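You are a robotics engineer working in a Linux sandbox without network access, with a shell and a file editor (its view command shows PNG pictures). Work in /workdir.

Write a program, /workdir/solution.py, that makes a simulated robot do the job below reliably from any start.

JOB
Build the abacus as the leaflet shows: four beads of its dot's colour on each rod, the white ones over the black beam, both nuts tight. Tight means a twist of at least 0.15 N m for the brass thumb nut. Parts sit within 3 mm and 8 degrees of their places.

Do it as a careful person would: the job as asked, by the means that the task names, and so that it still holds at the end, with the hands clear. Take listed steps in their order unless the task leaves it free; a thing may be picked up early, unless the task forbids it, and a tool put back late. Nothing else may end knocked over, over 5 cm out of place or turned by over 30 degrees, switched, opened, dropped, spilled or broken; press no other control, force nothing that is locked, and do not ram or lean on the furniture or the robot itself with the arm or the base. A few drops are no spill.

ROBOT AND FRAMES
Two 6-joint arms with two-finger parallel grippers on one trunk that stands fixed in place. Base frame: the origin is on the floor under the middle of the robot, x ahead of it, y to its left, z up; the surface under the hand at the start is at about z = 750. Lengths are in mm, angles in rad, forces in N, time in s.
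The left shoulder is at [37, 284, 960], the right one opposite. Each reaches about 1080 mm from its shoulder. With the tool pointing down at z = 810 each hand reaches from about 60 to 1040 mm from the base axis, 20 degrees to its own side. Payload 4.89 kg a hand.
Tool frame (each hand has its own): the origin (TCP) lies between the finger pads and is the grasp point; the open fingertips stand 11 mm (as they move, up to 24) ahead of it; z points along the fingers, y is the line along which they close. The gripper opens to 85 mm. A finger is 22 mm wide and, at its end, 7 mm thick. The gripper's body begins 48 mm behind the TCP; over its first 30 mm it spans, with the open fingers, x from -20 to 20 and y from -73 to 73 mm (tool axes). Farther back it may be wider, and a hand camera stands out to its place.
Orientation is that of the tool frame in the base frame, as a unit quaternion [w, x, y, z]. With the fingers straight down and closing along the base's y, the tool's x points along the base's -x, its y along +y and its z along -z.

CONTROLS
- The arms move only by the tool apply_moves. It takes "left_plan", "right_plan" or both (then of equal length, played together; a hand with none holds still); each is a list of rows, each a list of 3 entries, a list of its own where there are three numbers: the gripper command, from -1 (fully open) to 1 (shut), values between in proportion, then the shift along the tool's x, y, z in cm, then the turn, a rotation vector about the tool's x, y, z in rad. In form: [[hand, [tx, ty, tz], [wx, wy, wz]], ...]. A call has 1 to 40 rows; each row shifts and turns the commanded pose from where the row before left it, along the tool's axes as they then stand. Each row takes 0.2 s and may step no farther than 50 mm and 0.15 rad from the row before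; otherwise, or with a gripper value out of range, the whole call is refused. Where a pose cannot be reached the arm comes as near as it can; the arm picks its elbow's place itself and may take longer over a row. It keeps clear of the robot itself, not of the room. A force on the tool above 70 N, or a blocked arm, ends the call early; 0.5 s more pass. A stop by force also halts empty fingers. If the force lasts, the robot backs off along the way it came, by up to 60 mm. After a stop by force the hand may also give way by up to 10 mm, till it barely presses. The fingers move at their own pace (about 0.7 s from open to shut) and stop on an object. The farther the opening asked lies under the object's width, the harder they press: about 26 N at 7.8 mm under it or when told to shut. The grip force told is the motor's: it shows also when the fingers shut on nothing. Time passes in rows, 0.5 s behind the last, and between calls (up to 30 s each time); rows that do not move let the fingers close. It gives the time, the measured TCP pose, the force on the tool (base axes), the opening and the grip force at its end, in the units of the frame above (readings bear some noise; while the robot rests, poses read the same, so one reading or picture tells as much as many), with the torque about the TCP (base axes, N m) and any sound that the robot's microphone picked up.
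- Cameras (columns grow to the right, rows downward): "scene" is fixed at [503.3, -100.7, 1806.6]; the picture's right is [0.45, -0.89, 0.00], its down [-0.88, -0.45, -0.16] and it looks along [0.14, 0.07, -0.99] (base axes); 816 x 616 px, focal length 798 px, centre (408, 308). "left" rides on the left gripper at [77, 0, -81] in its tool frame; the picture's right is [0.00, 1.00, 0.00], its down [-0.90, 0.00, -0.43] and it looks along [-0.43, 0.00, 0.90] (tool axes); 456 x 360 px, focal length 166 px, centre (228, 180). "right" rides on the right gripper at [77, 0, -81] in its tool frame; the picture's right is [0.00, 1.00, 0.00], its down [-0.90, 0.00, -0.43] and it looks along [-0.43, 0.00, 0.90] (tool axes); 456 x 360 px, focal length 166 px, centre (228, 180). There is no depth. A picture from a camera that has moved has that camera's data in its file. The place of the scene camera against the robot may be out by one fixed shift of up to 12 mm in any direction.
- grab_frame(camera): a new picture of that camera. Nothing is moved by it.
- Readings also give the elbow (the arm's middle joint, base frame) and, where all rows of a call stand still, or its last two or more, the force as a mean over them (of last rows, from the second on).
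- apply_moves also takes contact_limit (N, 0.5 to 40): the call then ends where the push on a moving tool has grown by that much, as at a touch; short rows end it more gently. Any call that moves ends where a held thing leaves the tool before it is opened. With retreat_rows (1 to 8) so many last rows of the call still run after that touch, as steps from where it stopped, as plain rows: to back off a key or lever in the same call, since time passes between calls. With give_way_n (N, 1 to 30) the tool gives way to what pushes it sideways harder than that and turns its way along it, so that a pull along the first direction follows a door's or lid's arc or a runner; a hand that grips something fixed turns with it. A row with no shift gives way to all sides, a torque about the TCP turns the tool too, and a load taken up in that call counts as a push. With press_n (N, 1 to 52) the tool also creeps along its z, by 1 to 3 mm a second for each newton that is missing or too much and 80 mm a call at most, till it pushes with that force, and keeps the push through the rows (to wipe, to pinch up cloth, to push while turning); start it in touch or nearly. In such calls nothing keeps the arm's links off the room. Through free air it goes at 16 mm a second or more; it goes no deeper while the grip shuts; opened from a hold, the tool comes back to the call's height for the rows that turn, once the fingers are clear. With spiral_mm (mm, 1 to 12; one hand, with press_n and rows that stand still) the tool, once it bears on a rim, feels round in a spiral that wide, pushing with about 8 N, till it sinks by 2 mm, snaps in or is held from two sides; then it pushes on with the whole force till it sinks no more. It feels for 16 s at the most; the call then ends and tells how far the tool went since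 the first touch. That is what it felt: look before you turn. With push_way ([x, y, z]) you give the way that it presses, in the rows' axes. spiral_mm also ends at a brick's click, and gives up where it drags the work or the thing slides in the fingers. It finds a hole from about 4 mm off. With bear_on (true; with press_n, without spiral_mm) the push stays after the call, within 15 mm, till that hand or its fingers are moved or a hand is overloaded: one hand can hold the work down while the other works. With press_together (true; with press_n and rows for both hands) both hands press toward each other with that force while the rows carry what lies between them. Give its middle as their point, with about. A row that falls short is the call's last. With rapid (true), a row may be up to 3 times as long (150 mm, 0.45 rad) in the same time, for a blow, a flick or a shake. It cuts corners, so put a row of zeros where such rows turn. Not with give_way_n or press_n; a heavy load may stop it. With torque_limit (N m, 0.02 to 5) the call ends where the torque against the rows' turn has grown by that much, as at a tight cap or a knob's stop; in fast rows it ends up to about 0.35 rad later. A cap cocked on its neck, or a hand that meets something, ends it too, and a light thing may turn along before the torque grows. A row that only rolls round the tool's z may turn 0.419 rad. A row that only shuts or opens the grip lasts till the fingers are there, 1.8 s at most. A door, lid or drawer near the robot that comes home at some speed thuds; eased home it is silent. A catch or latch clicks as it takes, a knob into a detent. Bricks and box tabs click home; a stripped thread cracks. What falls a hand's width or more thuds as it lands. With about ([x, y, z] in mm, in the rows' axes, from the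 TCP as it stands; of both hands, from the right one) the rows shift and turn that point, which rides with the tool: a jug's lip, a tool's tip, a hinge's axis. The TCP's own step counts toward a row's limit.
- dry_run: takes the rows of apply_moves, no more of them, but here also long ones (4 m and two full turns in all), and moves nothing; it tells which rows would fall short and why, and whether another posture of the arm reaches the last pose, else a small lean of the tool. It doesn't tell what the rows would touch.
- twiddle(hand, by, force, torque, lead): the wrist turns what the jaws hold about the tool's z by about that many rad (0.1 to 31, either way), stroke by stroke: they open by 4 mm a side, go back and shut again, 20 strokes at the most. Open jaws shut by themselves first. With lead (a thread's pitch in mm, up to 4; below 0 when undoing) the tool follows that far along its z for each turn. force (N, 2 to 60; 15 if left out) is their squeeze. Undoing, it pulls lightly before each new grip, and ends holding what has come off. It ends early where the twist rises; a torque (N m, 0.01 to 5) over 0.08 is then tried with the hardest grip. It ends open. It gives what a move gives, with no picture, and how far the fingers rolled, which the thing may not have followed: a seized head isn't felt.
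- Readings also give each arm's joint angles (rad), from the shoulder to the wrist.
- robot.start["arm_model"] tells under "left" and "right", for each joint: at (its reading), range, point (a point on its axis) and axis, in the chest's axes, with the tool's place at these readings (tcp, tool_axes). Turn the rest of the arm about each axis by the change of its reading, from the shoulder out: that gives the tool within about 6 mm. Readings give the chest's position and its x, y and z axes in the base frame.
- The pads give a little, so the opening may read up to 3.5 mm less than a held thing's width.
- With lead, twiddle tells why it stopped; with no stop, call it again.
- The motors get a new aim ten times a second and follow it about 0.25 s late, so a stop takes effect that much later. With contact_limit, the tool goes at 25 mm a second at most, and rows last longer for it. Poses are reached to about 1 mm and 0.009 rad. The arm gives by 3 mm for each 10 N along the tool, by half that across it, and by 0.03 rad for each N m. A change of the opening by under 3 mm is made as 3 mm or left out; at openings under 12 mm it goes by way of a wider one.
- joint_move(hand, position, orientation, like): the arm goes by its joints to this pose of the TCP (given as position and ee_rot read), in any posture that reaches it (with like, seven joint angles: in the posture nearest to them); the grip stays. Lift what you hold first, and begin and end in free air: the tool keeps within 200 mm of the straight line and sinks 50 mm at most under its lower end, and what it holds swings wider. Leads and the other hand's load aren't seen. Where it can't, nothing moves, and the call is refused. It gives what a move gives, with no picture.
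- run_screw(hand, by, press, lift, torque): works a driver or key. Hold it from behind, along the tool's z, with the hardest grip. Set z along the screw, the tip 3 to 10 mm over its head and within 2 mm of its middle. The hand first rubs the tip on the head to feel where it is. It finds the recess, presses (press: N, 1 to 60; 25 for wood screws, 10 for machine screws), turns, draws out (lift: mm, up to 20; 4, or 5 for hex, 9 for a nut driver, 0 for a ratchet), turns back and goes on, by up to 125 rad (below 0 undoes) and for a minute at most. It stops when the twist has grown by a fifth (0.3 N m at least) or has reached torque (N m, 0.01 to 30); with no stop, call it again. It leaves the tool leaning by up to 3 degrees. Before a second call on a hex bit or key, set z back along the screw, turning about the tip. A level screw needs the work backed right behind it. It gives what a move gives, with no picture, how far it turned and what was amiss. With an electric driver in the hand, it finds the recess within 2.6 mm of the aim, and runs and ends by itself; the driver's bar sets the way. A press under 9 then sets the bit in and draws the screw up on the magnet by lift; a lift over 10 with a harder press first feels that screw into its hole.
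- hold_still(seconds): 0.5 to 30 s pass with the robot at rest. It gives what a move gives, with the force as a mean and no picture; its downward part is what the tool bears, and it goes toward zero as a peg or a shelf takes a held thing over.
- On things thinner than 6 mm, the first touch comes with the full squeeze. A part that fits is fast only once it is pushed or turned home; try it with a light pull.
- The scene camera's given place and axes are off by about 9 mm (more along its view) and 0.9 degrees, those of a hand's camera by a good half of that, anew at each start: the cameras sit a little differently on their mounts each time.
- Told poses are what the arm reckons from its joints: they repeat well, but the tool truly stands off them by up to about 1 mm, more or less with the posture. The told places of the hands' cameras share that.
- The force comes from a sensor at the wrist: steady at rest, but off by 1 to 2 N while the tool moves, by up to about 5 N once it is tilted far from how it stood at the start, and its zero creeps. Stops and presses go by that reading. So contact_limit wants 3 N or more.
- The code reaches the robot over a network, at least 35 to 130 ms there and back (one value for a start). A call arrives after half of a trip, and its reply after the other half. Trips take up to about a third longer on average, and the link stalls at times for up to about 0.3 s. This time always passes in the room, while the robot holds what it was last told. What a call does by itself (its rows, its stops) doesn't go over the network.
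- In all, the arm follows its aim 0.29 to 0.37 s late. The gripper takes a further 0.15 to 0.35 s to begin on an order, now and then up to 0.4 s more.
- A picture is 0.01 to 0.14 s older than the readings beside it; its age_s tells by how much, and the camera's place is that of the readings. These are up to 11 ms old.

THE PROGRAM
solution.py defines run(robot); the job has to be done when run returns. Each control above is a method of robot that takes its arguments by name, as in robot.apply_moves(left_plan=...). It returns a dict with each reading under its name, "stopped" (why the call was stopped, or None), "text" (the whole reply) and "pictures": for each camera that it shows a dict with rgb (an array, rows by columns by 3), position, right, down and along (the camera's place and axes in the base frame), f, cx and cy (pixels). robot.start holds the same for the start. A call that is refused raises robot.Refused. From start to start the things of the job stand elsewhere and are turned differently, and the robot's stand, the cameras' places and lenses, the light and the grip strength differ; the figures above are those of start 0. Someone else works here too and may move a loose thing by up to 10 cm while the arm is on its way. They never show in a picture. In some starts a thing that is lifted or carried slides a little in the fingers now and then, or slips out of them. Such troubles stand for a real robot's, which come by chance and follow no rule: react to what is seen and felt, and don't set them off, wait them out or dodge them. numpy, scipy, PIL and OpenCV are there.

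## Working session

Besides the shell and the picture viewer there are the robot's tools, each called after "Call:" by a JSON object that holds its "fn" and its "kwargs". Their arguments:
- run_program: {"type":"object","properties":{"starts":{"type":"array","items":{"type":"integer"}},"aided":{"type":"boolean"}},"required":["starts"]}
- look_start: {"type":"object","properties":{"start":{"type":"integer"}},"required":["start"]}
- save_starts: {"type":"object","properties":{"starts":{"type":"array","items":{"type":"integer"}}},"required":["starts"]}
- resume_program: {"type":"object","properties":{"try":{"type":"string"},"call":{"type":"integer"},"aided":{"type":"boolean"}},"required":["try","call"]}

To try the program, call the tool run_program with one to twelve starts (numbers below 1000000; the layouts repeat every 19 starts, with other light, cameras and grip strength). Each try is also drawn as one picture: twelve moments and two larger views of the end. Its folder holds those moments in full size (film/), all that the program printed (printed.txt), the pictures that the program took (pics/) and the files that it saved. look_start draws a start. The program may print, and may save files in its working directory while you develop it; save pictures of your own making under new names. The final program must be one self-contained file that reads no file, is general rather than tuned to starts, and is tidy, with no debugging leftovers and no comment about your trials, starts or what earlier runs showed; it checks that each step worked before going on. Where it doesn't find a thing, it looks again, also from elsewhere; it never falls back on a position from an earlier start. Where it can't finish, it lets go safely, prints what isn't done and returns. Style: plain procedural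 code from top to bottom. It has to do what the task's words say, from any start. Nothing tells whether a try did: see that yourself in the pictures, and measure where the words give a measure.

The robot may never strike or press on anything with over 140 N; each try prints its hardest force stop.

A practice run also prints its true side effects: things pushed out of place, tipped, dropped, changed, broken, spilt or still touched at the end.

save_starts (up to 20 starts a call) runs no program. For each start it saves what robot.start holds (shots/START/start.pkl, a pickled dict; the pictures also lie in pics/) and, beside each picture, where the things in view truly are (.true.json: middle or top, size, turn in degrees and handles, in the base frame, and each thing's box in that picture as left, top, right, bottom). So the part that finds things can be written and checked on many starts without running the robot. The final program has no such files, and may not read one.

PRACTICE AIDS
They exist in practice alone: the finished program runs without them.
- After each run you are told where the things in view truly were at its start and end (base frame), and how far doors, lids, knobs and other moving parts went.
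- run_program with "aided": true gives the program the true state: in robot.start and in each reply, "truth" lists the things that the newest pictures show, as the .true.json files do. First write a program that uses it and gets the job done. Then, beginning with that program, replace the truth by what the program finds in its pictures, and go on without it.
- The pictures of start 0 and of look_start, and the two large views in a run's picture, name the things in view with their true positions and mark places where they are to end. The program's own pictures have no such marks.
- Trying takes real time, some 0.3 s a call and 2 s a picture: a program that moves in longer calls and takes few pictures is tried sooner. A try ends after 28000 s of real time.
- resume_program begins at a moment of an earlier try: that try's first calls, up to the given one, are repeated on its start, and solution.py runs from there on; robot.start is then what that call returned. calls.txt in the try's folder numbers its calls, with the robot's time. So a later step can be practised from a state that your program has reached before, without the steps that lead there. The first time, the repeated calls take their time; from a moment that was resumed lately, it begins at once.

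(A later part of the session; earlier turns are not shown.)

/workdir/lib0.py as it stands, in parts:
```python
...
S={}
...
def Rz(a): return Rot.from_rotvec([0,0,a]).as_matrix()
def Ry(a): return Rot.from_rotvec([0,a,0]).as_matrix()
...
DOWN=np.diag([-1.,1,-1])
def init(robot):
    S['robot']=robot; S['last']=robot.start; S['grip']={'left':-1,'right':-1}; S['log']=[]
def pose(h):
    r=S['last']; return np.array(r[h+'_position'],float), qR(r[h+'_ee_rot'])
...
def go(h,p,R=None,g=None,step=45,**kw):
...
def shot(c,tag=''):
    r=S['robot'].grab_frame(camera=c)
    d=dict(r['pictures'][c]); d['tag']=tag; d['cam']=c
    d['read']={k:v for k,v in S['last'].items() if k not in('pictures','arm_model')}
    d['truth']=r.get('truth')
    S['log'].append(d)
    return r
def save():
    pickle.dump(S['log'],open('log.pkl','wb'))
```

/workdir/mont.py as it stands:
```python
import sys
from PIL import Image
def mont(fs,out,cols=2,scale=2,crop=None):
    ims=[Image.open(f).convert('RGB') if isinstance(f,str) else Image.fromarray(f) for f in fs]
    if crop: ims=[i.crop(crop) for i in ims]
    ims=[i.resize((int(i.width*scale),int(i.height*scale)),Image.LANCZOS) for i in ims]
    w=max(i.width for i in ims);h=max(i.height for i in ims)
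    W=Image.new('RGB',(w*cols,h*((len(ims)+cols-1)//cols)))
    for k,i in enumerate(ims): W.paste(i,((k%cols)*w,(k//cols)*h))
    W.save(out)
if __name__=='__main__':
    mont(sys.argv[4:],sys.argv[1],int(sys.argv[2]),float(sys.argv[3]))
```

View /workdir/tmp/d.png

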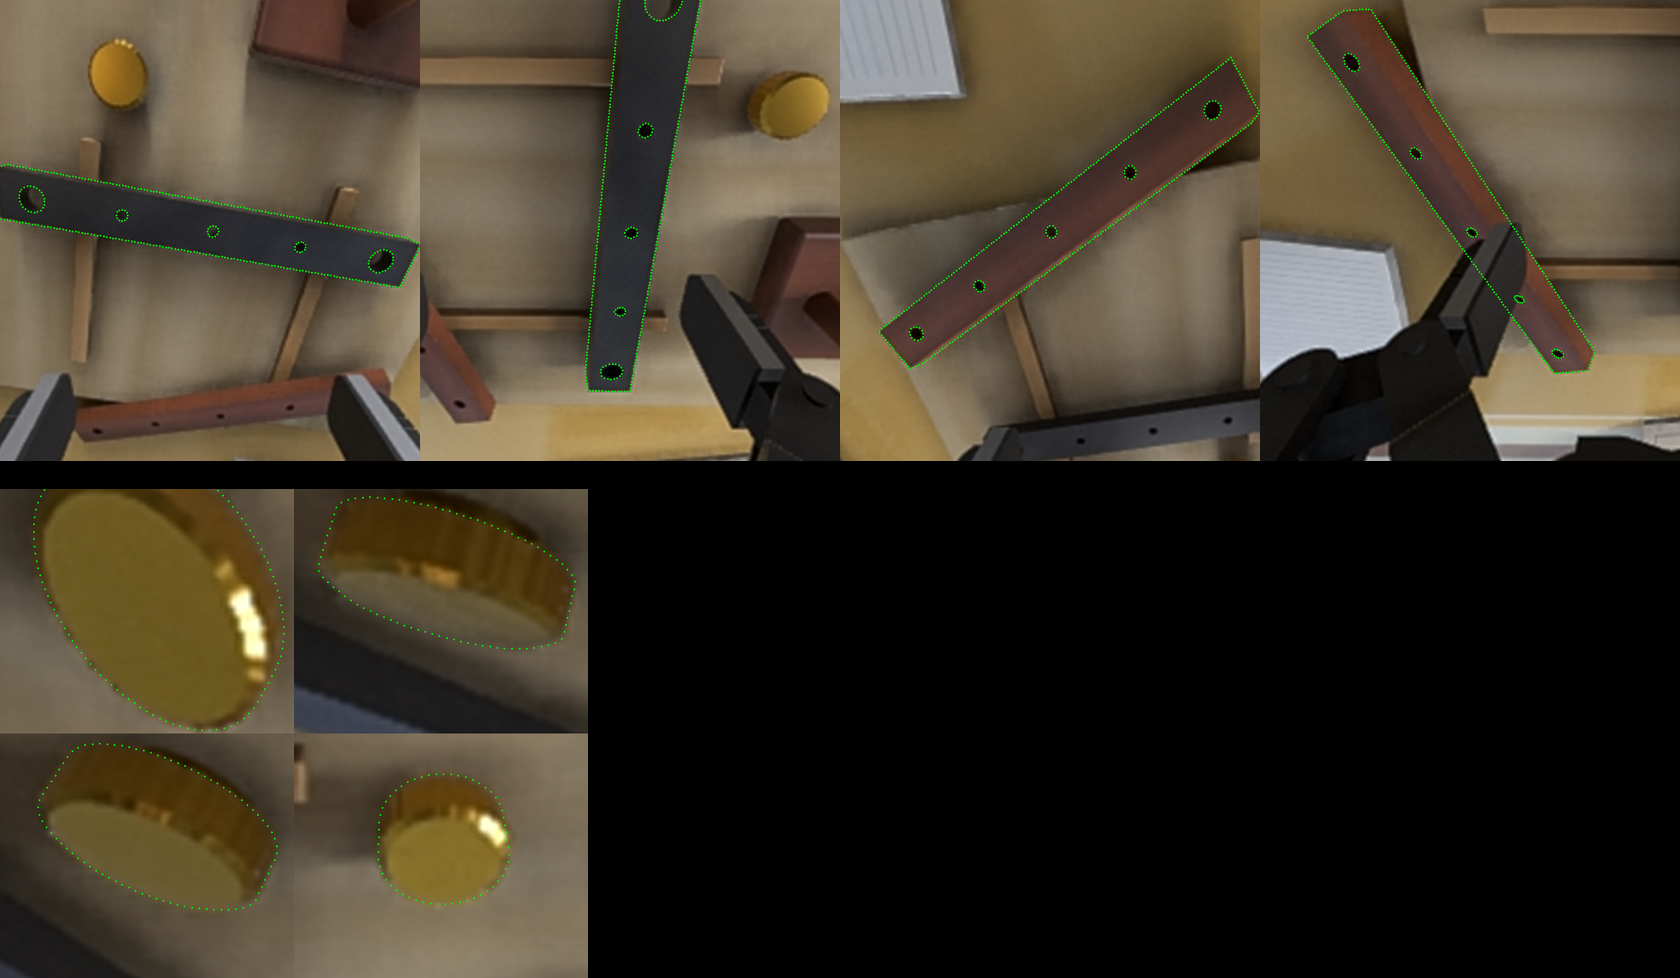

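```bash
cd /workdir; cat >> lib0.py <<'EOF'
def gcmd(gap): return 1-2*gap/85.
def grip(h,g,n=1):
    S['grip'][h]=g
    r=S['robot'].apply_moves(**{h+'_plan':[[g,[0,0,0],[0,0,0]]]*n}); S['last']=r
    print('grip',round(g,2),'gap',r[h+'_finger_gap'],'ff',r[h+'_finger_force'],'F',r[h+'_wrist_force'],'t',r['time'],r['stopped'])
    return r
def trim(h,p,tol=.25):
    for i in range(5):
        q,R=pose(h); e=np.array(p)-q; e[2]=0
        if np.linalg.norm(e)<tol: break
        et=R.T@e
        S['last']=S['robot'].apply_moves(**{h+'_plan':[[S['grip'][h],list(et/10),[-et[1]/242,et[0]/242,0]]]})
    print('trim',i,np.round(pose(h)[0]-p,2))
def extra(r):
    keys=('time','left_','right_p','right_e','right_w','right_f','right_j','chest','right joints','left joints')
    print('   text:',[l for l in r['text'].split('\n') if not l.startswith(keys)], [k for k in r if not k.startswith(keys)])
EOF
cat > body.py <<'EOF'
def run(robot):
    init(robot); h='right'; off=np.array([.65,-1.6,1.05])
    go('left',[500,450,1050],DOWN)
    # bead, closing along x
    R=Rz(np.pi/2)@DOWN
    b=np.array([677,-123,767])+off
    go(h,b+[0,0,200],R,gcmd(45)); go(h,b+[0,0,60],R); shot(h,'pre')
    go(h,b+[0,0,18],R); trim(h,b+[0,0,18]); shot(h,'pre2'); grip(h,gcmd(20)); shot(h,'got')
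    go(h,b+[0,0,200],R); shot(h,'held')
    rod=np.array([760.7,-116.8,777.7+134])
    go(h,rod+[0,0,40],R); trim(h,rod+[0,0,40]); shot(h,'over')
    go(h,rod+[0,0,29],R); trim(h,rod+[0,0,29]); shot(h,'over2')
    r=go(h,rod+[0,0,-5],R,contact_limit=5); extra(r); shot(h,'on')
    r=grip(h,gcmd(36)); extra(r); r=go(h,rod+[0,0,60],R); extra(r); shot(h,'done')
    # bead with leaning tool
    R=Ry(-.6)@DOWN
    b=np.array([677,-50,767])+off; z=R[:,2]
    go(h,[660,-50,990],DOWN,gcmd(45)); go(h,b-14*z+[0,0,200],R); go(h,b-14*z+[0,0,40],R); shot(h,'pre')
    go(h,b-14*z,R,contact_limit=5); trim(h,b-14*z); grip(h,gcmd(20)); shot(h,'got')
    go(h,b-14*z+[0,0,170],R); shot(h,'held')
    go(h,rod-14*z+[0,0,20],R); trim(h,rod-14*z+[0,0,20]); shot(h,'over')
    go(h,rod-14*z+[0,0,11],R); trim(h,rod-14*z+[0,0,11])
    r=go(h,rod-14*z+[0,0,-15],R,contact_limit=5); extra(r); shot(h,'on')
    r=grip(h,gcmd(36)); extra(r); r=go(h,rod+[0,0,70],R); extra(r); shot(h,'done')
    # base loose?
    R=Rz(np.pi/2)@DOWN
    post=np.array([760.7,-159.8,777.7+124])
    go(h,post+[0,0,80],R); go(h,post+[0,0,5],R); grip(h,gcmd(5)); shot(h,'post')
    for k in range(4):
        p,_=pose(h); go(h,p+[-3,0,0],R,contact_limit=15); r=robot.hold_still(seconds=1); S['last']=r; print(r['right_wrist_force'],r['right_wrist_torque'])
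    shot(h,'pulled'); grip(h,gcmd(36)); go(h,post+[-12,0,80],R); shot('scene')
    save()
EOF
cat lib0.py body.py > solution.py
```

```text
(no output)
```

Call:
{"fn": "run_program", "kwargs": {"starts": [0]}}

```text
start 0: the program ran to its end; ended at 73 s after 67 calls; force stops 0; side effects: none; picture: runs/004_start0/film.png
truly, at the start (base frame, mm): red abacus bead middle [715.0, 230.0, 767.0], turned 116.0 degrees; yellow abacus bead middle [853.0, -26.0, 767.0], turned 165.0 degrees; blue abacus bead middle [706.0, 309.0, 758.0], turned -115.0 degrees; red abacus bead middle [650.0, 23.0, 767.0], turned 180.0 degrees; yellow abacus bead middle [616.0, 168.0, 767.0], turned 163.0 degrees; blue abacus bead middle [677.0, -50.0, 767.0], turned 0.0 degrees; red abacus bead middle [577.0, 299.0, 758.0], turned 48.0 degrees; yellow abacus bead middle [710.0, 152.0, 767.0], turned -90.0 degrees; blue abacus bead middle [677.0, -123.0, 767.0], turned -105.0 degrees; red abacus bead middle [582.0, 97.0, 767.0], turned -113.0 degrees; yellow abacus bead middle [564.0, -226.0, 767.0], turned 34.0 degrees; blue abacus bead middle [556.0, -37.0, 767.0], turned -155.0 degrees; white abacus bead middle [622.0, -63.0, 767.0], turned -170.0 degrees; white abacus bead middle [755.0, 138.0, 767.0], turned 81.0 degrees; white abacus bead middle [789.0, 84.0, 767.0], turned -32.0 degrees; black abacus beam middle [720.0, -255.0, 772.0], turned 0.0 degrees
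truly, at the end (base frame, mm): red abacus bead middle [715.0, 230.0, 767.0], turned 116.0 degrees; yellow abacus bead middle [853.0, -26.0, 767.0], turned 165.0 degrees; blue abacus bead middle [706.0, 309.0, 758.0], turned -115.0 degrees; red abacus bead middle [650.0, 23.0, 767.0], turned 180.0 degrees; yellow abacus bead middle [616.0, 168.0, 767.0], turned 163.0 degrees; blue abacus bead middle [751.0, -118.0, 801.0], turned -1.0 degrees; red abacus bead middle [577.0, 299.0, 758.0], turned 48.0 degrees; yellow abacus bead middle [710.0, 152.0, 767.0], turned -90.0 degrees; blue abacus bead middle [752.0, -117.0, 785.0], turned -127.0 degrees; red abacus bead middle [582.0, 97.0, 767.0], turned -113.0 degrees; yellow abacus bead middle [564.0, -226.0, 767.0], turned 34.0 degrees; blue abacus bead middle [556.0, -37.0, 767.0], turned -155.0 degrees; white abacus bead middle [622.0, -63.0, 767.0], turned -170.0 degrees; white abacus bead middle [755.0, 138.0, 767.0], turned 81.0 degrees; white abacus bead middle [789.0, 84.0, 767.0], turned -32.0 degrees; black abacus beam middle [720.0, -255.0, 772.0], turned 0.0 degrees
51  0.0052 -0.0037] stop stopped in row 1 (right hand): the force on the tool changed by as much as was asked; the commanded pose now lies on the row's line, as far along as the tool got t 33.1 F [-0.1, 0.7, 1.7] gap 45.1 pics []
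trim 4 [-0.15  0.3   4.1 ]
grip 0.53 gap 25.9 ff 15.4 F [-0.8, 1.1, 4.5] t 39.8 None
go right [669.7 -51.6 949.6] err [ 0.55  0.2  -2.  ] [ 0.0019  0.0033 -0.0006] stop None t 41.5 F [0.3, 0.6, 0.2] gap 25.9 pics []
go right [ 752.8 -116.8  943.3] err [0.4  0.   0.95] [ 0.0019  0.0033 -0.0006] stop None t 43.0 F [-0.2, 1.7, 0.8] gap 25.9 pics []
trim 4 [-0.8  -0.1   0.75]
go right [ 752.8 -116.8  934.3] err [ 0.1  -0.1   0.25] [-0.0006  0.0014 -0.0019] stop None t 48.8 F [0.2, 1.7, 2.8] gap 25.9 pics []
trim 0 [ 0.1  -0.1   0.25]
go right [ 752.8 -116.8  908.3] err [ 0.2  -0.5  -0.05] [ 0.0019  0.0033 -0.0006] stop None t 50.6 F [0.2, 1.1, 0.6] gap 25.9 pics []
   text: [] ['stopped', 'text', 'pictures']
grip 0.15 gap 36.5 ff 0.0 F [0.3, 1.1, 0.5] t 52.1 None
   text: ['right_mean force: [0.22, 1.01, 0.73]', 'heard: thud'] ['stopped', 'text', 'right_mean force', 'heard', 'pictures']
go right [ 760.7 -116.8  981.7] err [-0.1 -0.1 -0.2] [ 0.    -0.003  0.   ] stop None t 53.2 F [0.2, 1.1, 0.0] gap 36.5 pics []
   text: [] ['stopped', 'text', 'pictures']
go right [ 760.7 -159.8  981.7] err [-0.4 -0.2  0.3] [ 0.0042  0.0014 -0.0028] stop None t 56.5 F [-0.3, -0.3, 0.0] gap 36.5 pics []
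go right [ 760.7 -159.8  906.7] err [-0.4  0.8 -0.4] [-0.0014 -0.0042 -0.    ] stop None t 57.6 F [0.2, -0.9, 0.4] gap 36.5 pics []
grip 0.88 gap 10.8 ff 15.3 F [-0.4, -0.2, -0.2] t 59.7 None
go right [ 757.3 -159.2  905.8] err [ 1.1  0.  -0.1] [-0.0042  0.0071  0.0028] stop None t 60.7 F [0.2, -0.8, -0.2] gap 10.8 pics []
[-0.1, -1.0, -0.2] [0.04, -0.1, -0.02]
go right [ 755.3 -159.2  905.7] err [-0.9  0.1  0.1] [-0.     -0.0057  0.0028] stop None t 63.4 F [0.1, -0.7, -0.2] gap 10.8 pics []
[-0.2, -0.7, -0.6] [0.05, 0.04, -0.01]
go right [ 751.5 -159.   905.8] err [ 0.1 -0.3  0. ] [ 0.0014 -0.0042  0.0028] stop None t 66.0 F [0.5, -0.1, -0.7] gap 10.8 pics []
[0.6, -0.2, -0.7] [0.05, -0.04, -0.04]
go right [ 748.5 -159.3  905.8] err [ 0.5 -0.1 -0.1] [-0.0014  0.0099 -0.0057] stop None t 68.5 F [0.8, -0.5, 0.0] gap 10.8 pics []
[0.4, -0.5, 0.2] [0.01, -0.01, -0.01]
grip 0.15 gap 36.5 ff 0.0 F [0.1, -0.5, 0.0] t 71.7 None
go right [ 748.7 -159.8  981.7] err [-0.2  0.3  0.7] [-0.0014 -0.0014  0.0028] stop None t 72.8 F [-0.1, -0.6, -0.3] gap 36.5 pics []
```

```bash
cd /workdir; d=$(ls -d runs/* | tail -1); echo $d; head -34 $d/printed.txt | cut -c1-170; python3 - $d <<'EOF'
import pickle,sys
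from mont import mont
L=pickle.load(open(sys.argv[1]+'/log.pkl','rb'))
print([(i,d['tag']) for i,d in enumerate(L)])
mont([L[i]['rgb'] for i in (2,4,6,7,9,11,13,14,15)],'tmp/b.png',3,1.3)
EOF
```

```text
runs/004_start0
go left [ 500  450 1050] err [-0.4  0.2  0.6] [ 0.    -0.002  0.   ] stop None t 2.2 F [0.5, -0.6, 0.2] gap 85.2 pics []
go right [ 677.6 -124.6  968. ] err [ 0.45 -0.3  -0.25] [ 0.0014 -0.0014 -0.    ] stop None t 5.4 F [-0.4, -0.5, -0.1] gap 45.1 pics []
go right [ 677.6 -124.6  828. ] err [-0.55 -0.4  -0.45] [-0.0028  0.      0.0028] stop None t 6.9 F [-0.4, -0.6, 0.3] gap 45.1 pics []
go right [ 677.6 -124.6  786. ] err [0.55 0.3  0.55] [0.     0.     0.0028] stop None t 8.0 F [-0.3, -0.6, -0.3] gap 45.1 pics []
trim 4 [-0.65 -0.4   0.35]
grip 0.53 gap 25.2 ff 15.2 F [-0.1, -0.5, -0.2] t 15.0 None
go right [ 677.6 -124.6  968. ] err [ 0.15  0.8  -0.15] [-0.0042  0.0042 -0.0071] stop None t 16.9 F [-0.1, -0.7, -0.9] gap 25.2 pics []
go right [ 760.7 -116.8  951.7] err [ 0.1 -0.2  0.4] [ 0.0028 -0.0028  0.0014] stop None t 18.1 F [-0.5, -0.5, -0.2] gap 25.2 pics []
trim 0 [ 0.1 -0.2  0.4]
go right [ 760.7 -116.8  940.7] err [0.2 0.  0.2] [-0.0028  0.      0.0014] stop None t 19.2 F [-0.7, -0.8, 0.4] gap 25.2 pics []
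trim 0 [0.2 0.  0.2]
go right [ 760.7 -116.8  906.7] err [-0.1 -0.1 -0.3] [ 0.0042 -0.0042  0.0028] stop None t 21.5 F [-0.4, -0.4, -0.1] gap 25.2 pics []
   text: [] ['stopped', 'text', 'pictures']
grip 0.15 gap 36.5 ff 0.1 F [-0.4, -0.2, 0.1] t 22.7 None
   text: ['right_mean force: [-0.34, -0.17, 0.08]', 'heard: thud'] ['stopped', 'text', 'right_mean force', 'heard', 'pictures']
go right [ 760.7 -116.8  971.7] err [ 0.5  0.5 -0.3] [-0.0042  0.0014 -0.0057] stop None t 23.8 F [-0.1, -0.3, -0.3] gap 36.5 pics []
   text: [] ['stopped', 'text', 'pictures']
go right [660 -50 990] err [-0.1  0.2 -0.5] [ 0.008 -0.002  0.004] stop None t 27.1 F [0.2, -0.5, -0.5] gap 45.1 pics []
go right [669.7 -51.6 979.6] err [-0.25 -0.1   0.2 ] [-0.0051 -0.0011  0.0037] stop None t 28.9 F [0.0, 0.8, 0.4] gap 45.1 pics []
go right [669.7 -51.6 819.6] err [-0.25 -0.4  -0.1 ] [-0.0032 -0.0011  0.0031] stop None t 30.4 F [0.1, 1.0, 1.2] gap 45.1 pics []
go right [669.7 -51.6 779.6] err [-0.05  0.3   4.  ] [ 0.0051  0.0052 -0.0037] stop stopped in row 1 (right hand): the force on the tool changed by as much as was asked; 
trim 4 [-0.15  0.3   4.1 ]
grip 0.53 gap 25.9 ff 15.4 F [-0.8, 1.1, 4.5] t 39.8 None
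go right [669.7 -51.6 949.6] err [ 0.55  0.2  -2.  ] [ 0.0019  0.0033 -0.0006] stop None t 41.5 F [0.3, 0.6, 0.2] gap 25.9 pics []
go right [ 752.8 -116.8  943.3] err [0.4  0.   0.95] [ 0.0019  0.0033 -0.0006] stop None t 43.0 F [-0.2, 1.7, 0.8] gap 25.9 pics []
trim 4 [-0.8  -0.1   0.75]
go right [ 752.8 -116.8  934.3] err [ 0.1  -0.1   0.25] [-0.0006  0.0014 -0.0019] stop None t 48.8 F [0.2, 1.7, 2.8] gap 25.9 pics []
trim 0 [ 0.1  -0.1   0.25]
go right [ 752.8 -116.8  908.3] err [ 0.2  -0.5  -0.05] [ 0.0019  0.0033 -0.0006] stop None t 50.6 F [0.2, 1.1, 0.6] gap 25.9 pics []
   text: [] ['stopped', 'text', 'pictures']
grip 0.15 gap 36.5 ff 0.0 F [0.3, 1.1, 0.5] t 52.1 None
   text: ['right_mean force: [0.22, 1.01, 0.73]', 'heard: thud'] ['stopped', 'text', 'right_mean force', 'heard', 'pictures']
go right [ 760.7 -116.8  981.7] err [-0.1 -0.1 -0.2] [ 0.    -0.003  0.   ] stop None t 53.2 F [0.2, 1.1, 0.0] gap 36.5 pics []
   text: [] ['stopped', 'text', 'pictures']
[(0, 'pre'), (1, 'pre2'), (2, 'got'), (3, 'held'), (4, 'over'), (5, 'over2'), (6, 'on'), (7, 'done'), (8, 'pre'), (9, 'got'), (10, 'held'), (11, 'over'), (12, 'on'), (13, 'done'), (14, 'post'), (15, 'pulled'), (16, '')]
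```

View /workdir/tmp/b.png

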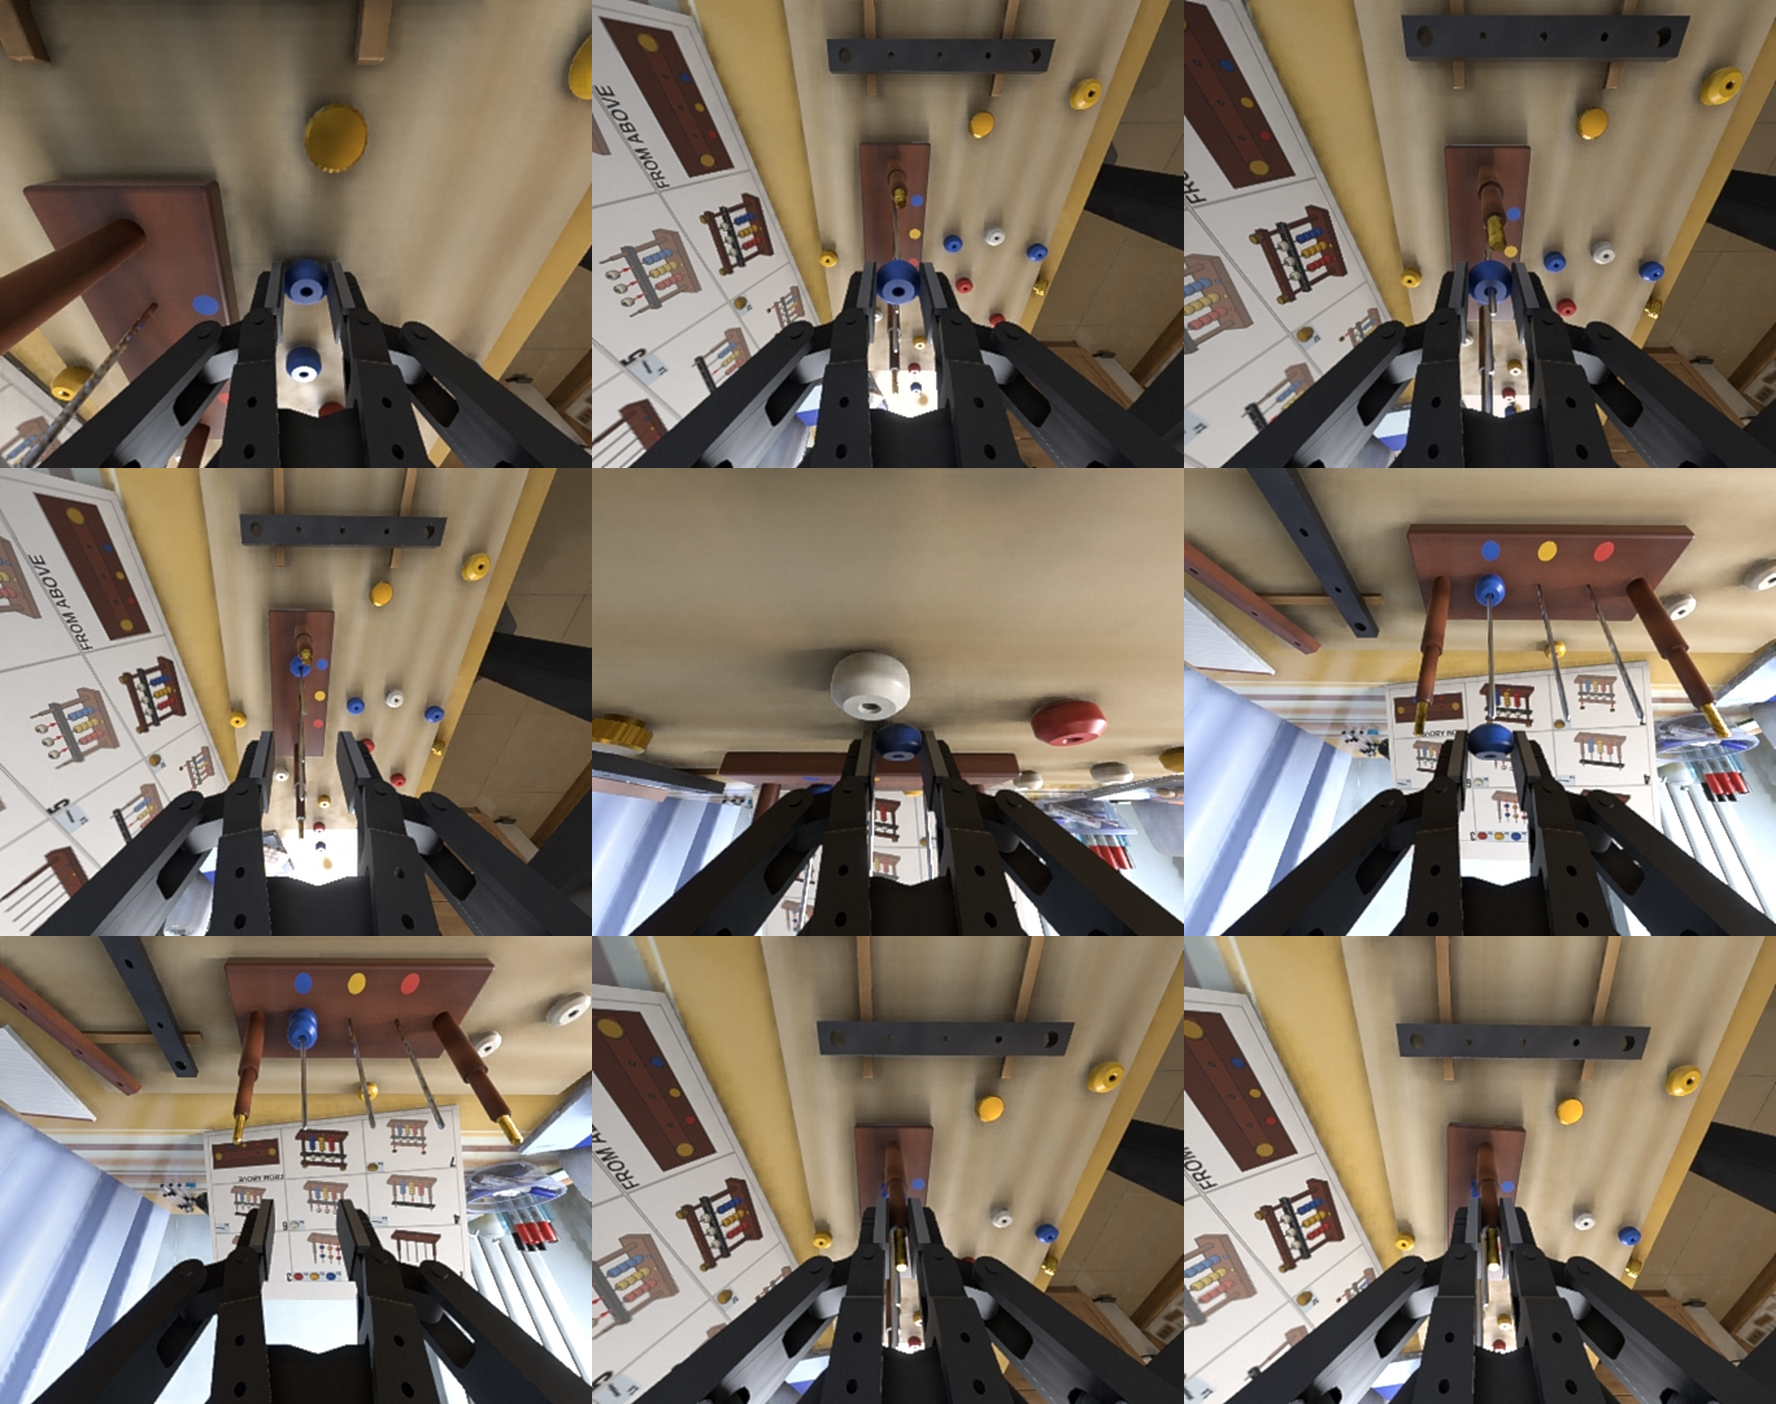

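```bash
cd /workdir; cat > body.py <<'EOF'
def run(robot):
    init(robot); h='right'; off=np.array([.65,-1.6,1.05])
    go('left',[500,450,1050],DOWN)
    go(h,[760,-100,1000],DOWN)
    def step(t,w):
        r=robot.apply_moves(right_plan=[[-1,list(np.array(t)/10),w]]); S['last']=r; return r
    o=[]
    for s in [1]*14+[-1]*14:
        a=s*0.0003; r=step([320*a,700*a,0],[0,0,-a]); o.append((r['right_position'][1],r['right_joint angles'][0]))
    print('j1',o)
    o=[]
    for s in [1]*10+[-1]*10:
        a=s*0.0005; u=np.array([-0.818,0.575,0])*a; r=step([242*u[1],-242*u[0],0],list(u)); o.append((r['right_position'][:2],r['right_joint angles'][5]))
    print('j5',o)
    # beam
    b=np.array([720.55,-256.7,773.1]); R=DOWN
    go(h,b+[0,0,120],R,gcmd(45)); go(h,b+[0,0,17],R,contact_limit=5); trim(h,b+[0,0,17]); grip(h,1); shot(h,'got')
    go(h,b+[0,0,200],R); shot(h,'held')
    R=Rz(np.pi/2)@DOWN; B=np.array([760.7,-71.8,777.7])
    go(h,B+[-50,0,145+6+17+10],R); shot(h,'side')
    go(h,B+[0,0,145+6+17+10],R); trim(h,B+[0,0,178]); shot(h,'over')
    go(h,B+[0,0,134+6+17+3],R,contact_limit=5); trim(h,B+[0,0,160]); shot(h,'over2')
    r=go(h,B+[0,0,86+17],R,contact_limit=5); extra(r); shot(h,'on')
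    r=grip(h,gcmd(36)); extra(r); go(h,B+[0,0,200],R); shot(h,'done')
    # top bar
    c=np.array([751.58,-377.14,775.33]); Rb=Rz(.427)@Rot.from_rotvec([.182,-.083,0]).as_matrix(); R=Rb@DOWN
    go(h,c+[0,0,200],R,gcmd(45)); p=c+Rb@[0,0,12.5]
    go(h,p+Rb@[0,0,40],R); go(h,p,R,contact_limit=5); grip(h,1); shot(h,'got')
    go(h,c+[0,0,200],R); shot(h,'held')
    R=Rz(np.pi/2)@DOWN
    go(h,B+[-50,0,145+24.5+10],R); shot(h,'side')
    go(h,B+[0,0,145+24.5+4],R); trim(h,B+[0,0,173.5]); shot(h,'over')
    r=go(h,B+[0,0,124+24.5],R,contact_limit=5); extra(r); shot(h,'on')
    r=grip(h,gcmd(36)); extra(r); go(h,B+[0,0,220],R); shot(h,'done')
    # nut
    n=np.array([667.65,-199.8,775.4]); R=DOWN
    go(h,n+[0,0,200],R,gcmd(45)); go(h,n+[0,0,50],R); go(h,n+[0,0,12],R,contact_limit=5); trim(h,n+[0,0,12]); grip(h,1); shot(h,'got')
    go(h,n+[0,0,220],R); shot(h,'held')
    s=B+[0,-88,145]
    go(h,s+[0,0,12+15.3+4],R); trim(h,s+[0,0,31.3]); shot(h,'over')
    r=go(h,s+[0,0,12+15.3-9],R,contact_limit=4); extra(r); shot(h,'on')
    save()
EOF
cat lib0.py body.py > solution.py
```

```text
(no output)
```

Call:
{"fn": "run_program", "kwargs": {"starts": [0], "aided": true}}

```text
start 0: the program ran to its end; ended at 121 s after 114 calls; force stops 0; side effects: abacus nut is still touched; picture: runs/005_start0/film.png
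truly, at the start (base frame, mm): red abacus bead middle [715.0, 230.0, 767.0], turned 116.0 degrees; yellow abacus bead middle [853.0, -26.0, 767.0], turned 165.0 degrees; blue abacus bead middle [706.0, 309.0, 758.0], turned -115.0 degrees; red abacus bead middle [650.0, 23.0, 767.0], turned 180.0 degrees; yellow abacus bead middle [616.0, 168.0, 767.0], turned 163.0 degrees; blue abacus bead middle [677.0, -50.0, 767.0], turned 0.0 degrees; red abacus bead middle [577.0, 299.0, 758.0], turned 48.0 degrees; yellow abacus bead middle [710.0, 152.0, 767.0], turned -90.0 degrees; blue abacus bead middle [677.0, -123.0, 767.0], turned -105.0 degrees; red abacus bead middle [582.0, 97.0, 767.0], turned -113.0 degrees; yellow abacus bead middle [564.0, -226.0, 767.0], turned 34.0 degrees; blue abacus bead middle [556.0, -37.0, 767.0], turned -155.0 degrees; white abacus bead middle [622.0, -63.0, 767.0], turned -170.0 degrees; white abacus bead middle [755.0, 138.0, 767.0], turned 81.0 degrees; white abacus bead middle [789.0, 84.0, 767.0], turned -32.0 degrees; black abacus beam middle [720.0, -255.0, 772.0], turned 0.0 degrees
truly, at the end (base frame, mm): red abacus bead middle [715.0, 230.0, 767.0], turned 116.0 degrees; yellow abacus bead middle [853.0, -26.0, 767.0], turned 165.0 degrees; blue abacus bead middle [706.0, 309.0, 758.0], turned -115.0 degrees; red abacus bead middle [650.0, 23.0, 767.0], turned 180.0 degrees; yellow abacus bead middle [616.0, 168.0, 767.0], turned 163.0 degrees; blue abacus bead middle [677.0, -50.0, 767.0], turned 0.0 degrees; red abacus bead middle [577.0, 299.0, 758.0], turned 48.0 degrees; yellow abacus bead middle [710.0, 152.0, 767.0], turned -90.0 degrees; blue abacus bead middle [677.0, -123.0, 767.0], turned -105.0 degrees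; red abacus bead middle [582.0, 97.0, 767.0], turned -113.0 degrees; yellow abacus bead middle [564.0, -226.0, 767.0], turned 34.0 degrees; blue abacus bead middle [556.0, -37.0, 767.0], turned -155.0 degrees; white abacus bead middle [622.0, -63.0, 767.0], turned -170.0 degrees; white abacus bead middle [755.0, 138.0, 767.0], turned 81.0 degrees; white abacus bead middle [789.0, 84.0, 767.0], turned -32.0 degrees; black abacus beam middle [760.0, -71.0, 863.0], turned 90.0 degrees
.03 -0.33 -0.38] [0.0007 0.0025 0.0021] stop None t 83.2 F [0.2, -1.2, -0.5] gap 45.6 pics []
go right [ 751.6 -379.6  787.6] err [-0.48 -0.28 -0.18] [ 0.0004  0.0033 -0.0061] stop None t 85.5 F [0.5, -0.8, -0.7] gap 45.6 pics []
grip 1 gap 24.0 ff 26.3 F [0.5, -1.3, -0.4] t 87.7 None
go right [ 751.6 -377.1  975.3] err [-0.78 -1.06 -0.63] [-0.0045 -0.0027  0.0014] stop None t 89.5 F [0.5, -1.0, -1.8] gap 24.0 pics []
go right [710.7 -71.8 957.2] err [ 0.8  1.1 -0.4] [ 0.0014 -0.0014  0.0057] stop None t 92.2 F [0.0, -0.6, -0.9] gap 24.0 pics []
go right [760.7 -71.8 951.2] err [ 0.1 -0.3  1. ] [ 0.0014  0.0014 -0.0028] stop None t 93.6 F [-0.1, -0.8, -0.5] gap 24.0 pics []
trim 4 [ 0.3 -0.5  1.2]
go right [760.7 -71.8 926.2] err [0.2 0.  0.5] [ 0.0042  0.0042 -0.0028] stop None t 100.2 F [-0.1, -0.8, 1.4] gap 24.0 pics []
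   text: [] ['stopped', 'text', 'truth', 'pictures']
grip 0.15 gap 36.5 ff 0.0 F [-0.3, -0.4, -0.2] t 101.7 None
   text: ['right_mean force: [-0.27, -0.65, 0.32]'] ['stopped', 'text', 'right_mean force', 'truth', 'pictures']
go right [760.7 -71.8 997.7] err [-0.3  0.  -0.5] [-0.0028 -0.0028 -0.0028] stop None t 102.9 F [-0.2, 0.5, -0.9] gap 36.5 pics []
go right [ 667.6 -199.8  975.4] err [-0.15 -0.1   0.9 ] [ 0.     0.    -0.002] stop None t 106.1 F [-0.4, 0.2, -0.5] gap 45.6 pics []
go right [ 667.6 -199.8  825.4] err [-0.55  0.    0.6 ] [0.002 0.002 0.006] stop None t 107.7 F [-0.4, -0.2, -0.1] gap 45.6 pics []
go right [ 667.6 -199.8  787.4] err [-0.05 -0.1   0.4 ] [ 0.002  0.    -0.004] stop None t 110.1 F [-0.7, -0.1, 2.2] gap 45.6 pics []
trim 0 [-0.05 -0.1   0.4 ]
grip 1 gap 24.5 ff 26.2 F [0.6, -0.9, 2.8] t 111.6 None
go right [ 667.6 -199.8  995.4] err [ 0.95  0.9  -0.4 ] [ 0.004  0.006 -0.002] stop None t 113.5 F [-0.6, -0.4, -1.2] gap 24.5 pics []
go right [ 760.7 -159.8  954. ] err [0.4 0.2 0.3] [ 0.    -0.004 -0.002] stop None t 115.0 F [-0.4, -0.5, -1.2] gap 24.5 pics []
trim 4 [ 0.5 -0.1  0.2]
go right [ 760.7 -159.8  941. ] err [-0.5 -0.8  9.4] [-0.002 -0.004 -0.002] stop stopped in row 1 (right hand): the force on the tool changed by as much as was asked; the commanded pose now lies on the row's line, as far along as the tool got t 121.0 F [-1.2, -0.1, 1.1] gap 24.5 pics []
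   text: ["stopped in row 1 (right hand): the force on the tool changed by as much as was asked; the commanded pose now lies on the row's line, as far along as the tool got"] ['stopped', 'text', 'stopped in row 1 (right hand)', 'truth', 'pictures']
```

```bash
cd /workdir; d=$(ls -d runs/* | tail -1); echo $d; sed -n 3,30p $d/printed.txt | cut -c1-700; tail -3 $d/calls.txt; python3 - $d <<'EOF'
import pickle,sys
from mont import mont
L=pickle.load(open(sys.argv[1]+'/log.pkl','rb'))
print([(i,d['tag']) for i,d in enumerate(L)])
mont([L[i]['rgb'] for i in (2,3,5,9,10,12,14,15,16)],'tmp/b.png',3,1.2)
EOF
```

```text
runs/005_start0
j1 [(-100.5, 0.253), (-100.5, 0.253), (-100.5, 0.253), (-100.5, 0.253), (-99.5, 0.255), (-99.6, 0.255), (-99.6, 0.255), (-99.6, 0.255), (-98.7, 0.257), (-98.7, 0.257), (-98.8, 0.257), (-98.8, 0.257), (-97.9, 0.257), (-97.8, 0.257), (-97.8, 0.257), (-97.8, 0.257), (-98.7, 0.257), (-98.6, 0.257), (-98.6, 0.257), (-98.6, 0.257), (-99.5, 0.255), (-99.5, 0.255), (-99.5, 0.255), (-99.5, 0.255), (-100.4, 0.253), (-100.4, 0.253), (-100.4, 0.253), (-100.4, 0.253)]
j5 [([759.3, -100.4], 1.571), ([759.3, -100.4], 1.571), ([759.3, -100.4], 1.571), ([759.3, -100.4], 1.571), ([759.3, -100.4], 1.571), ([759.3, -100.4], 1.571), ([758.9, -99.5], 1.571), ([759.0, -99.5], 1.571), ([759.0, -99.5], 1.571), ([759.0, -99.5], 1.571), ([759.0, -99.5], 1.571), ([759.0, -99.5], 1.571), ([759.0, -99.5], 1.571), ([759.0, -99.5], 1.571), ([759.5, -100.4], 1.571), ([759.5, -100.3], 1.571), ([759.5, -100.4], 1.571), ([759.5, -100.4], 1.571), ([759.5, -100.3], 1.571), ([759.5, -100.3], 1.571)]
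go right [ 720.6 -256.7  893.1] err [ 0.85 -0.3   0.4 ] [-0.004 -0.002  0.   ] stop None t 51.0 F [0.0, -0.2, -0.6] gap 45.1 pics []
go right [ 720.6 -256.7  790.1] err [-0.15  0.   -0.6 ] [0.    0.    0.002] stop None t 55.9 F [-0.3, 0.1, -0.1] gap 45.1 pics []
trim 0 [-0.15  0.   -0.6 ]
grip 1 gap 24.0 ff 25.9 F [-0.2, -0.5, 0.2] t 57.8 None
go right [ 720.6 -256.7  973.1] err [-0.25  0.1  -0.5 ] [0.004 0.004 0.002] stop None t 59.7 F [-0.5, -0.5, -0.7] gap 24.0 pics []
go right [710.7 -71.8 955.7] err [-0.1  0.3 -0.3] [-0.     -0.0028 -0.0071] stop None t 63.0 F [-0.2, -0.6, -0.6] gap 24.0 pics []
go right [760.7 -71.8 955.7] err [ 0.1 -0.4  0.1] [ 0.0014 -0.0014  0.0057] stop None t 64.2 F [-1.1, -0.7, -0.9] gap 24.0 pics []
trim 4 [-0.1 -0.1  0.6]
go right [760.7 -71.8 937.7] err [-0.1  0.3 -0.6] [-0.     -0.0028 -0.0028] stop None t 70.6 F [0.1, -1.0, -0.7] gap 24.0 pics []
trim 4 [ 0.2 -0.5  0.4]
go right [760.7 -71.8 880.7] err [ 0.1 -0.4 53.8] [ 0.0028 -0.     -0.0028] stop stopped in row 1 (right hand): the force on the tool changed by as much as was asked; the commanded pose now lies on the row's line, as far along as the tool got t 76.6 F [-0.6, 0.1, 1.0] gap 24.0 pics []
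   text: ["stopped in row 1 (right hand): the force on the tool changed by as much as was asked; the commanded pose now lies on the row's line, as far along as the tool got"] ['stopped', 'text', 'stopped in row 1 (right hand)', 'truth', 'pictures']
grip 0.15 gap 36.5 ff 0.1 F [-0.1, -0.3, 0.0] t 78.1 None
   text: ['right_mean force: [-0.4, -0.17, 0.06]'] ['stopped', 'text', 'right_mean force', 'truth', 'pictures']
go right [760.7 -71.8 977.7] err [ 0.4 -0.2  0.5] [ 0.      0.0028 -0.0028] stop None t 79.0 F [-0.3, -1.4, -0.7] gap 36.5 pics []
go right [ 751.6 -377.1  975.3] err [-1.08  0.24  0.77] [-0.0008 -0.      0.0039] stop None t 81.7 F [0.2, -0.6, -0.4] gap 45.6 pics []
go right [ 751.6 -387.6  826.8] err [ 0.03 -0.33 -0.38] [0.0007 0.0025 0.0021] stop None t 83.2 F [0.2, -1.2, -0.5] gap 45.6 pics []
go right [ 751.6 -379.6  787.6] err [-0.48 -0.28 -0.18] [ 0.0004  0.0033 -0.0061] stop None t 85.5 F [0.5, -0.8, -0.7] gap 45.6 pics []
grip 1 gap 24.0 ff 26.3 F [0.5, -1.3, -0.4] t 87.7 None
go right [ 751.6 -377.1  975.3] err [-0.78 -1.06 -0.63] [-0.0045 -0.0027  0.0014] stop None t 89.5 F [0.5, -1.0, -1.8] gap 24.0 pics []
go right [710.7 -71.8 957.2] err [ 0.8  1.1 -0.4] [ 0.0014 -0.0014  0.0057] stop None t 92.2 F [0.0, -0.6, -0.9] gap 24.0 pics []
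go right [760.7 -71.8 951.2] err [ 0.1 -0.3  1. ] [ 0.0014  0.0014 -0.0028] stop None t 93.6 F [-0.1, -0.8, -0.5] gap 24.0 pics []
trim 4 [ 0.3 -0.5  1.2]
go right [760.7 -71.8 926.2] err [0.2 0.  0.5] [ 0.0042  0.0042 -0.0028] stop None t 100.2 F [-0.1, -0.8, 1.4] gap 24.0 pics []
   text: [] ['stopped', 'text', 'truth', 'pictures']
grip 0.15 gap 36.5 ff 0.0 F [-0.3, -0.4, -0.2] t 101.7 None
112 119.8 s grab_frame
113 121.0 s apply_moves
114 121.2 s grab_frame
[(0, 'got'), (1, 'held'), (2, 'side'), (3, 'over'), (4, 'over2'), (5, 'on'), (6, 'done'), (7, 'got'), (8, 'held'), (9, 'side'), (10, 'over'), (11, 'on'), (12, 'done'), (13, 'got'), (14, 'held'), (15, 'over'), (16, 'on')]
```

View /workdir/tmp/b.png

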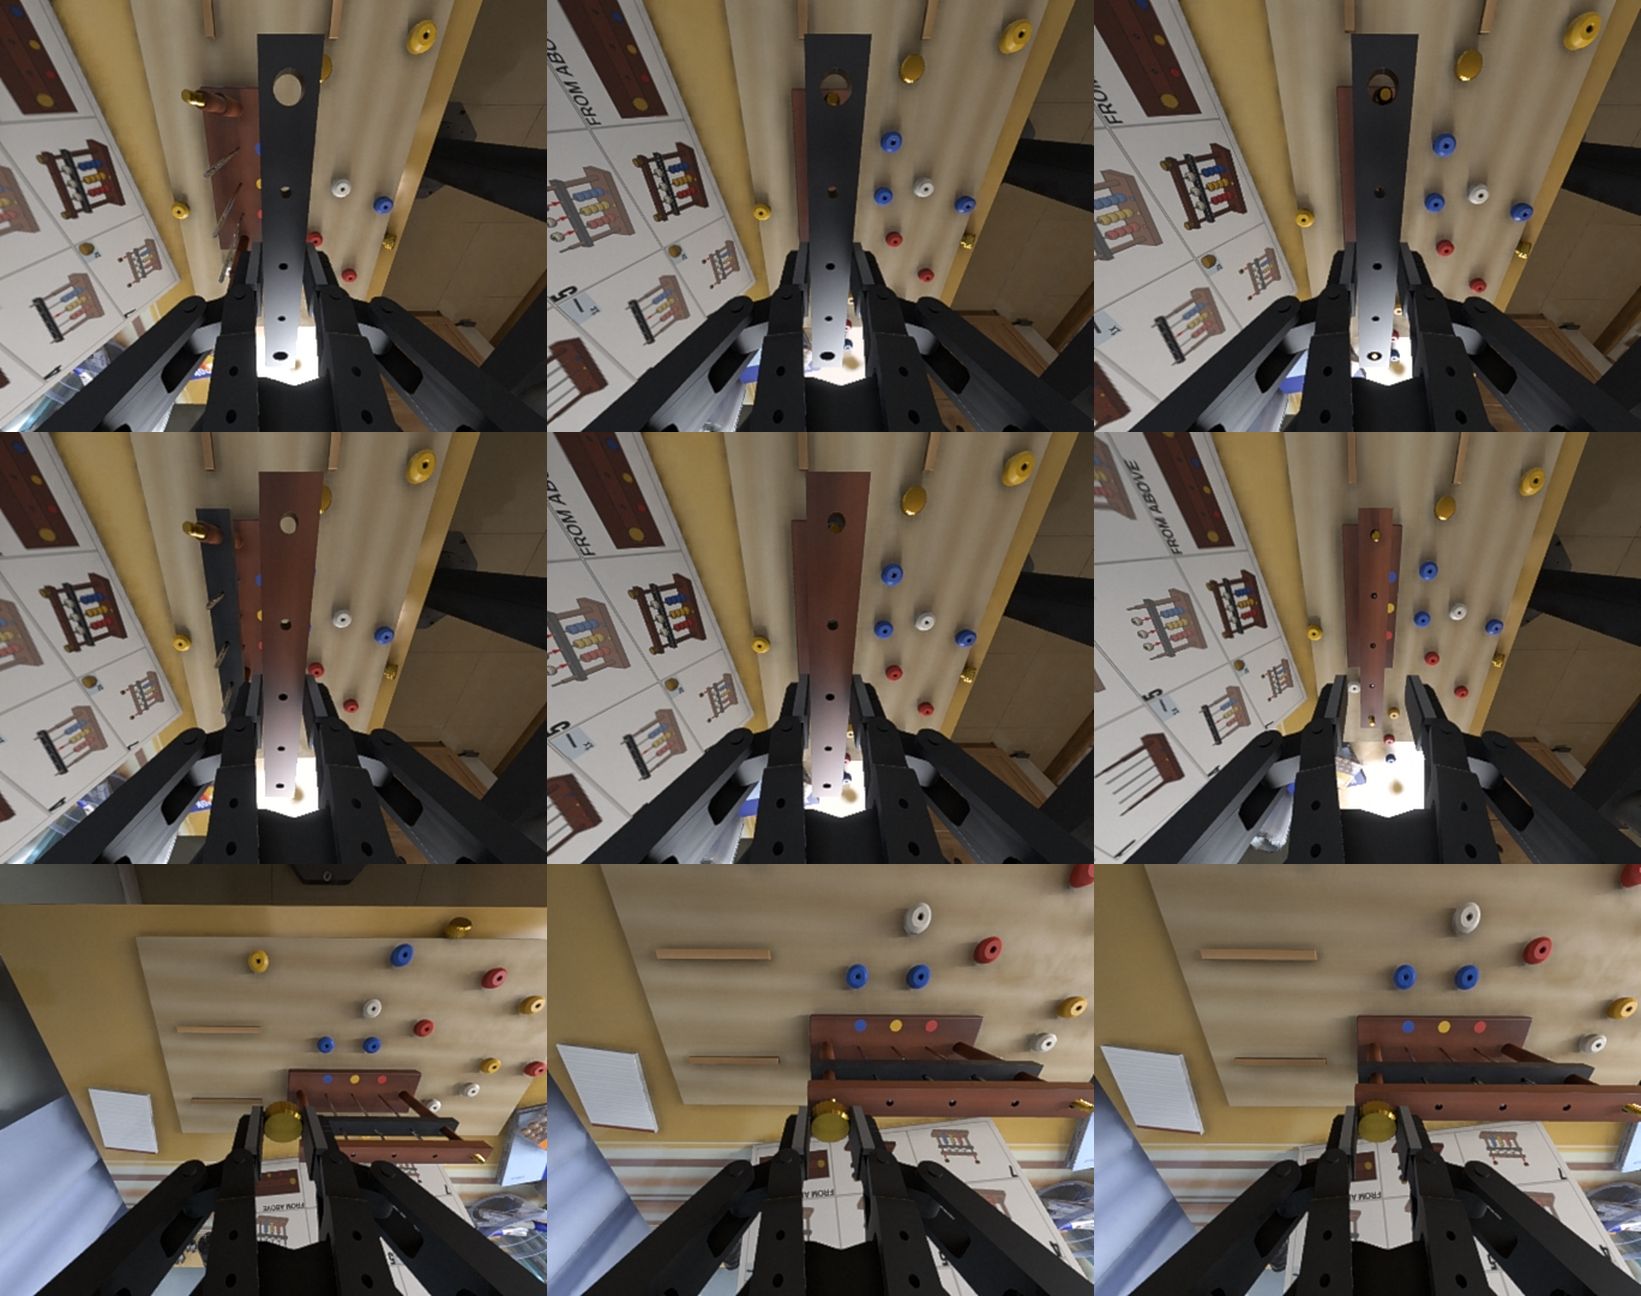

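```bash
cd /workdir; cat > body.py <<'EOF'
def rep(r,t):
    S['last']=r; print(t,r['time'],r['right_position'],r['right_ee_rot'],'F',r['right_wrist_force'],'T',r['right_wrist_torque'],'gap',r['right_finger_gap']); extra(r)
def run(robot):
    init(robot); h='right'; S['grip'][h]=1
    rep(robot.start,'start')
    rep(robot.apply_moves(right_plan=[[1,[0,0,0],[0,0,0]]]*5,press_n=5),'press'); shot(h)
    rep(robot.apply_moves(right_plan=[[1,[0,0,0],[0,0,.3]]]*6,press_n=5),'turn'); shot(h)
    for k in range(4):
        rep(robot.twiddle(hand=h,by=12,force=15,torque=0.25,lead=1.0),'tw'); shot(h)
    S['grip'][h]=gcmd(40)
    p,R=pose(h); go(h,p+[0,0,60]); shot(h); shot('scene')
    for ax in range(3):
        o=[]
        for s in [1]*6+[-1]*6:
            w=[0,0,0]; w[ax]=s*.002
            r=robot.apply_moves(right_plan=[[gcmd(40),[0,0,0],w]]); o.append((r['right_position'],r['right_joint angles'][4:]))
        print(ax,o)
    save()
EOF
cat lib0.py body.py > solution.py
```

```text
(no output)
```

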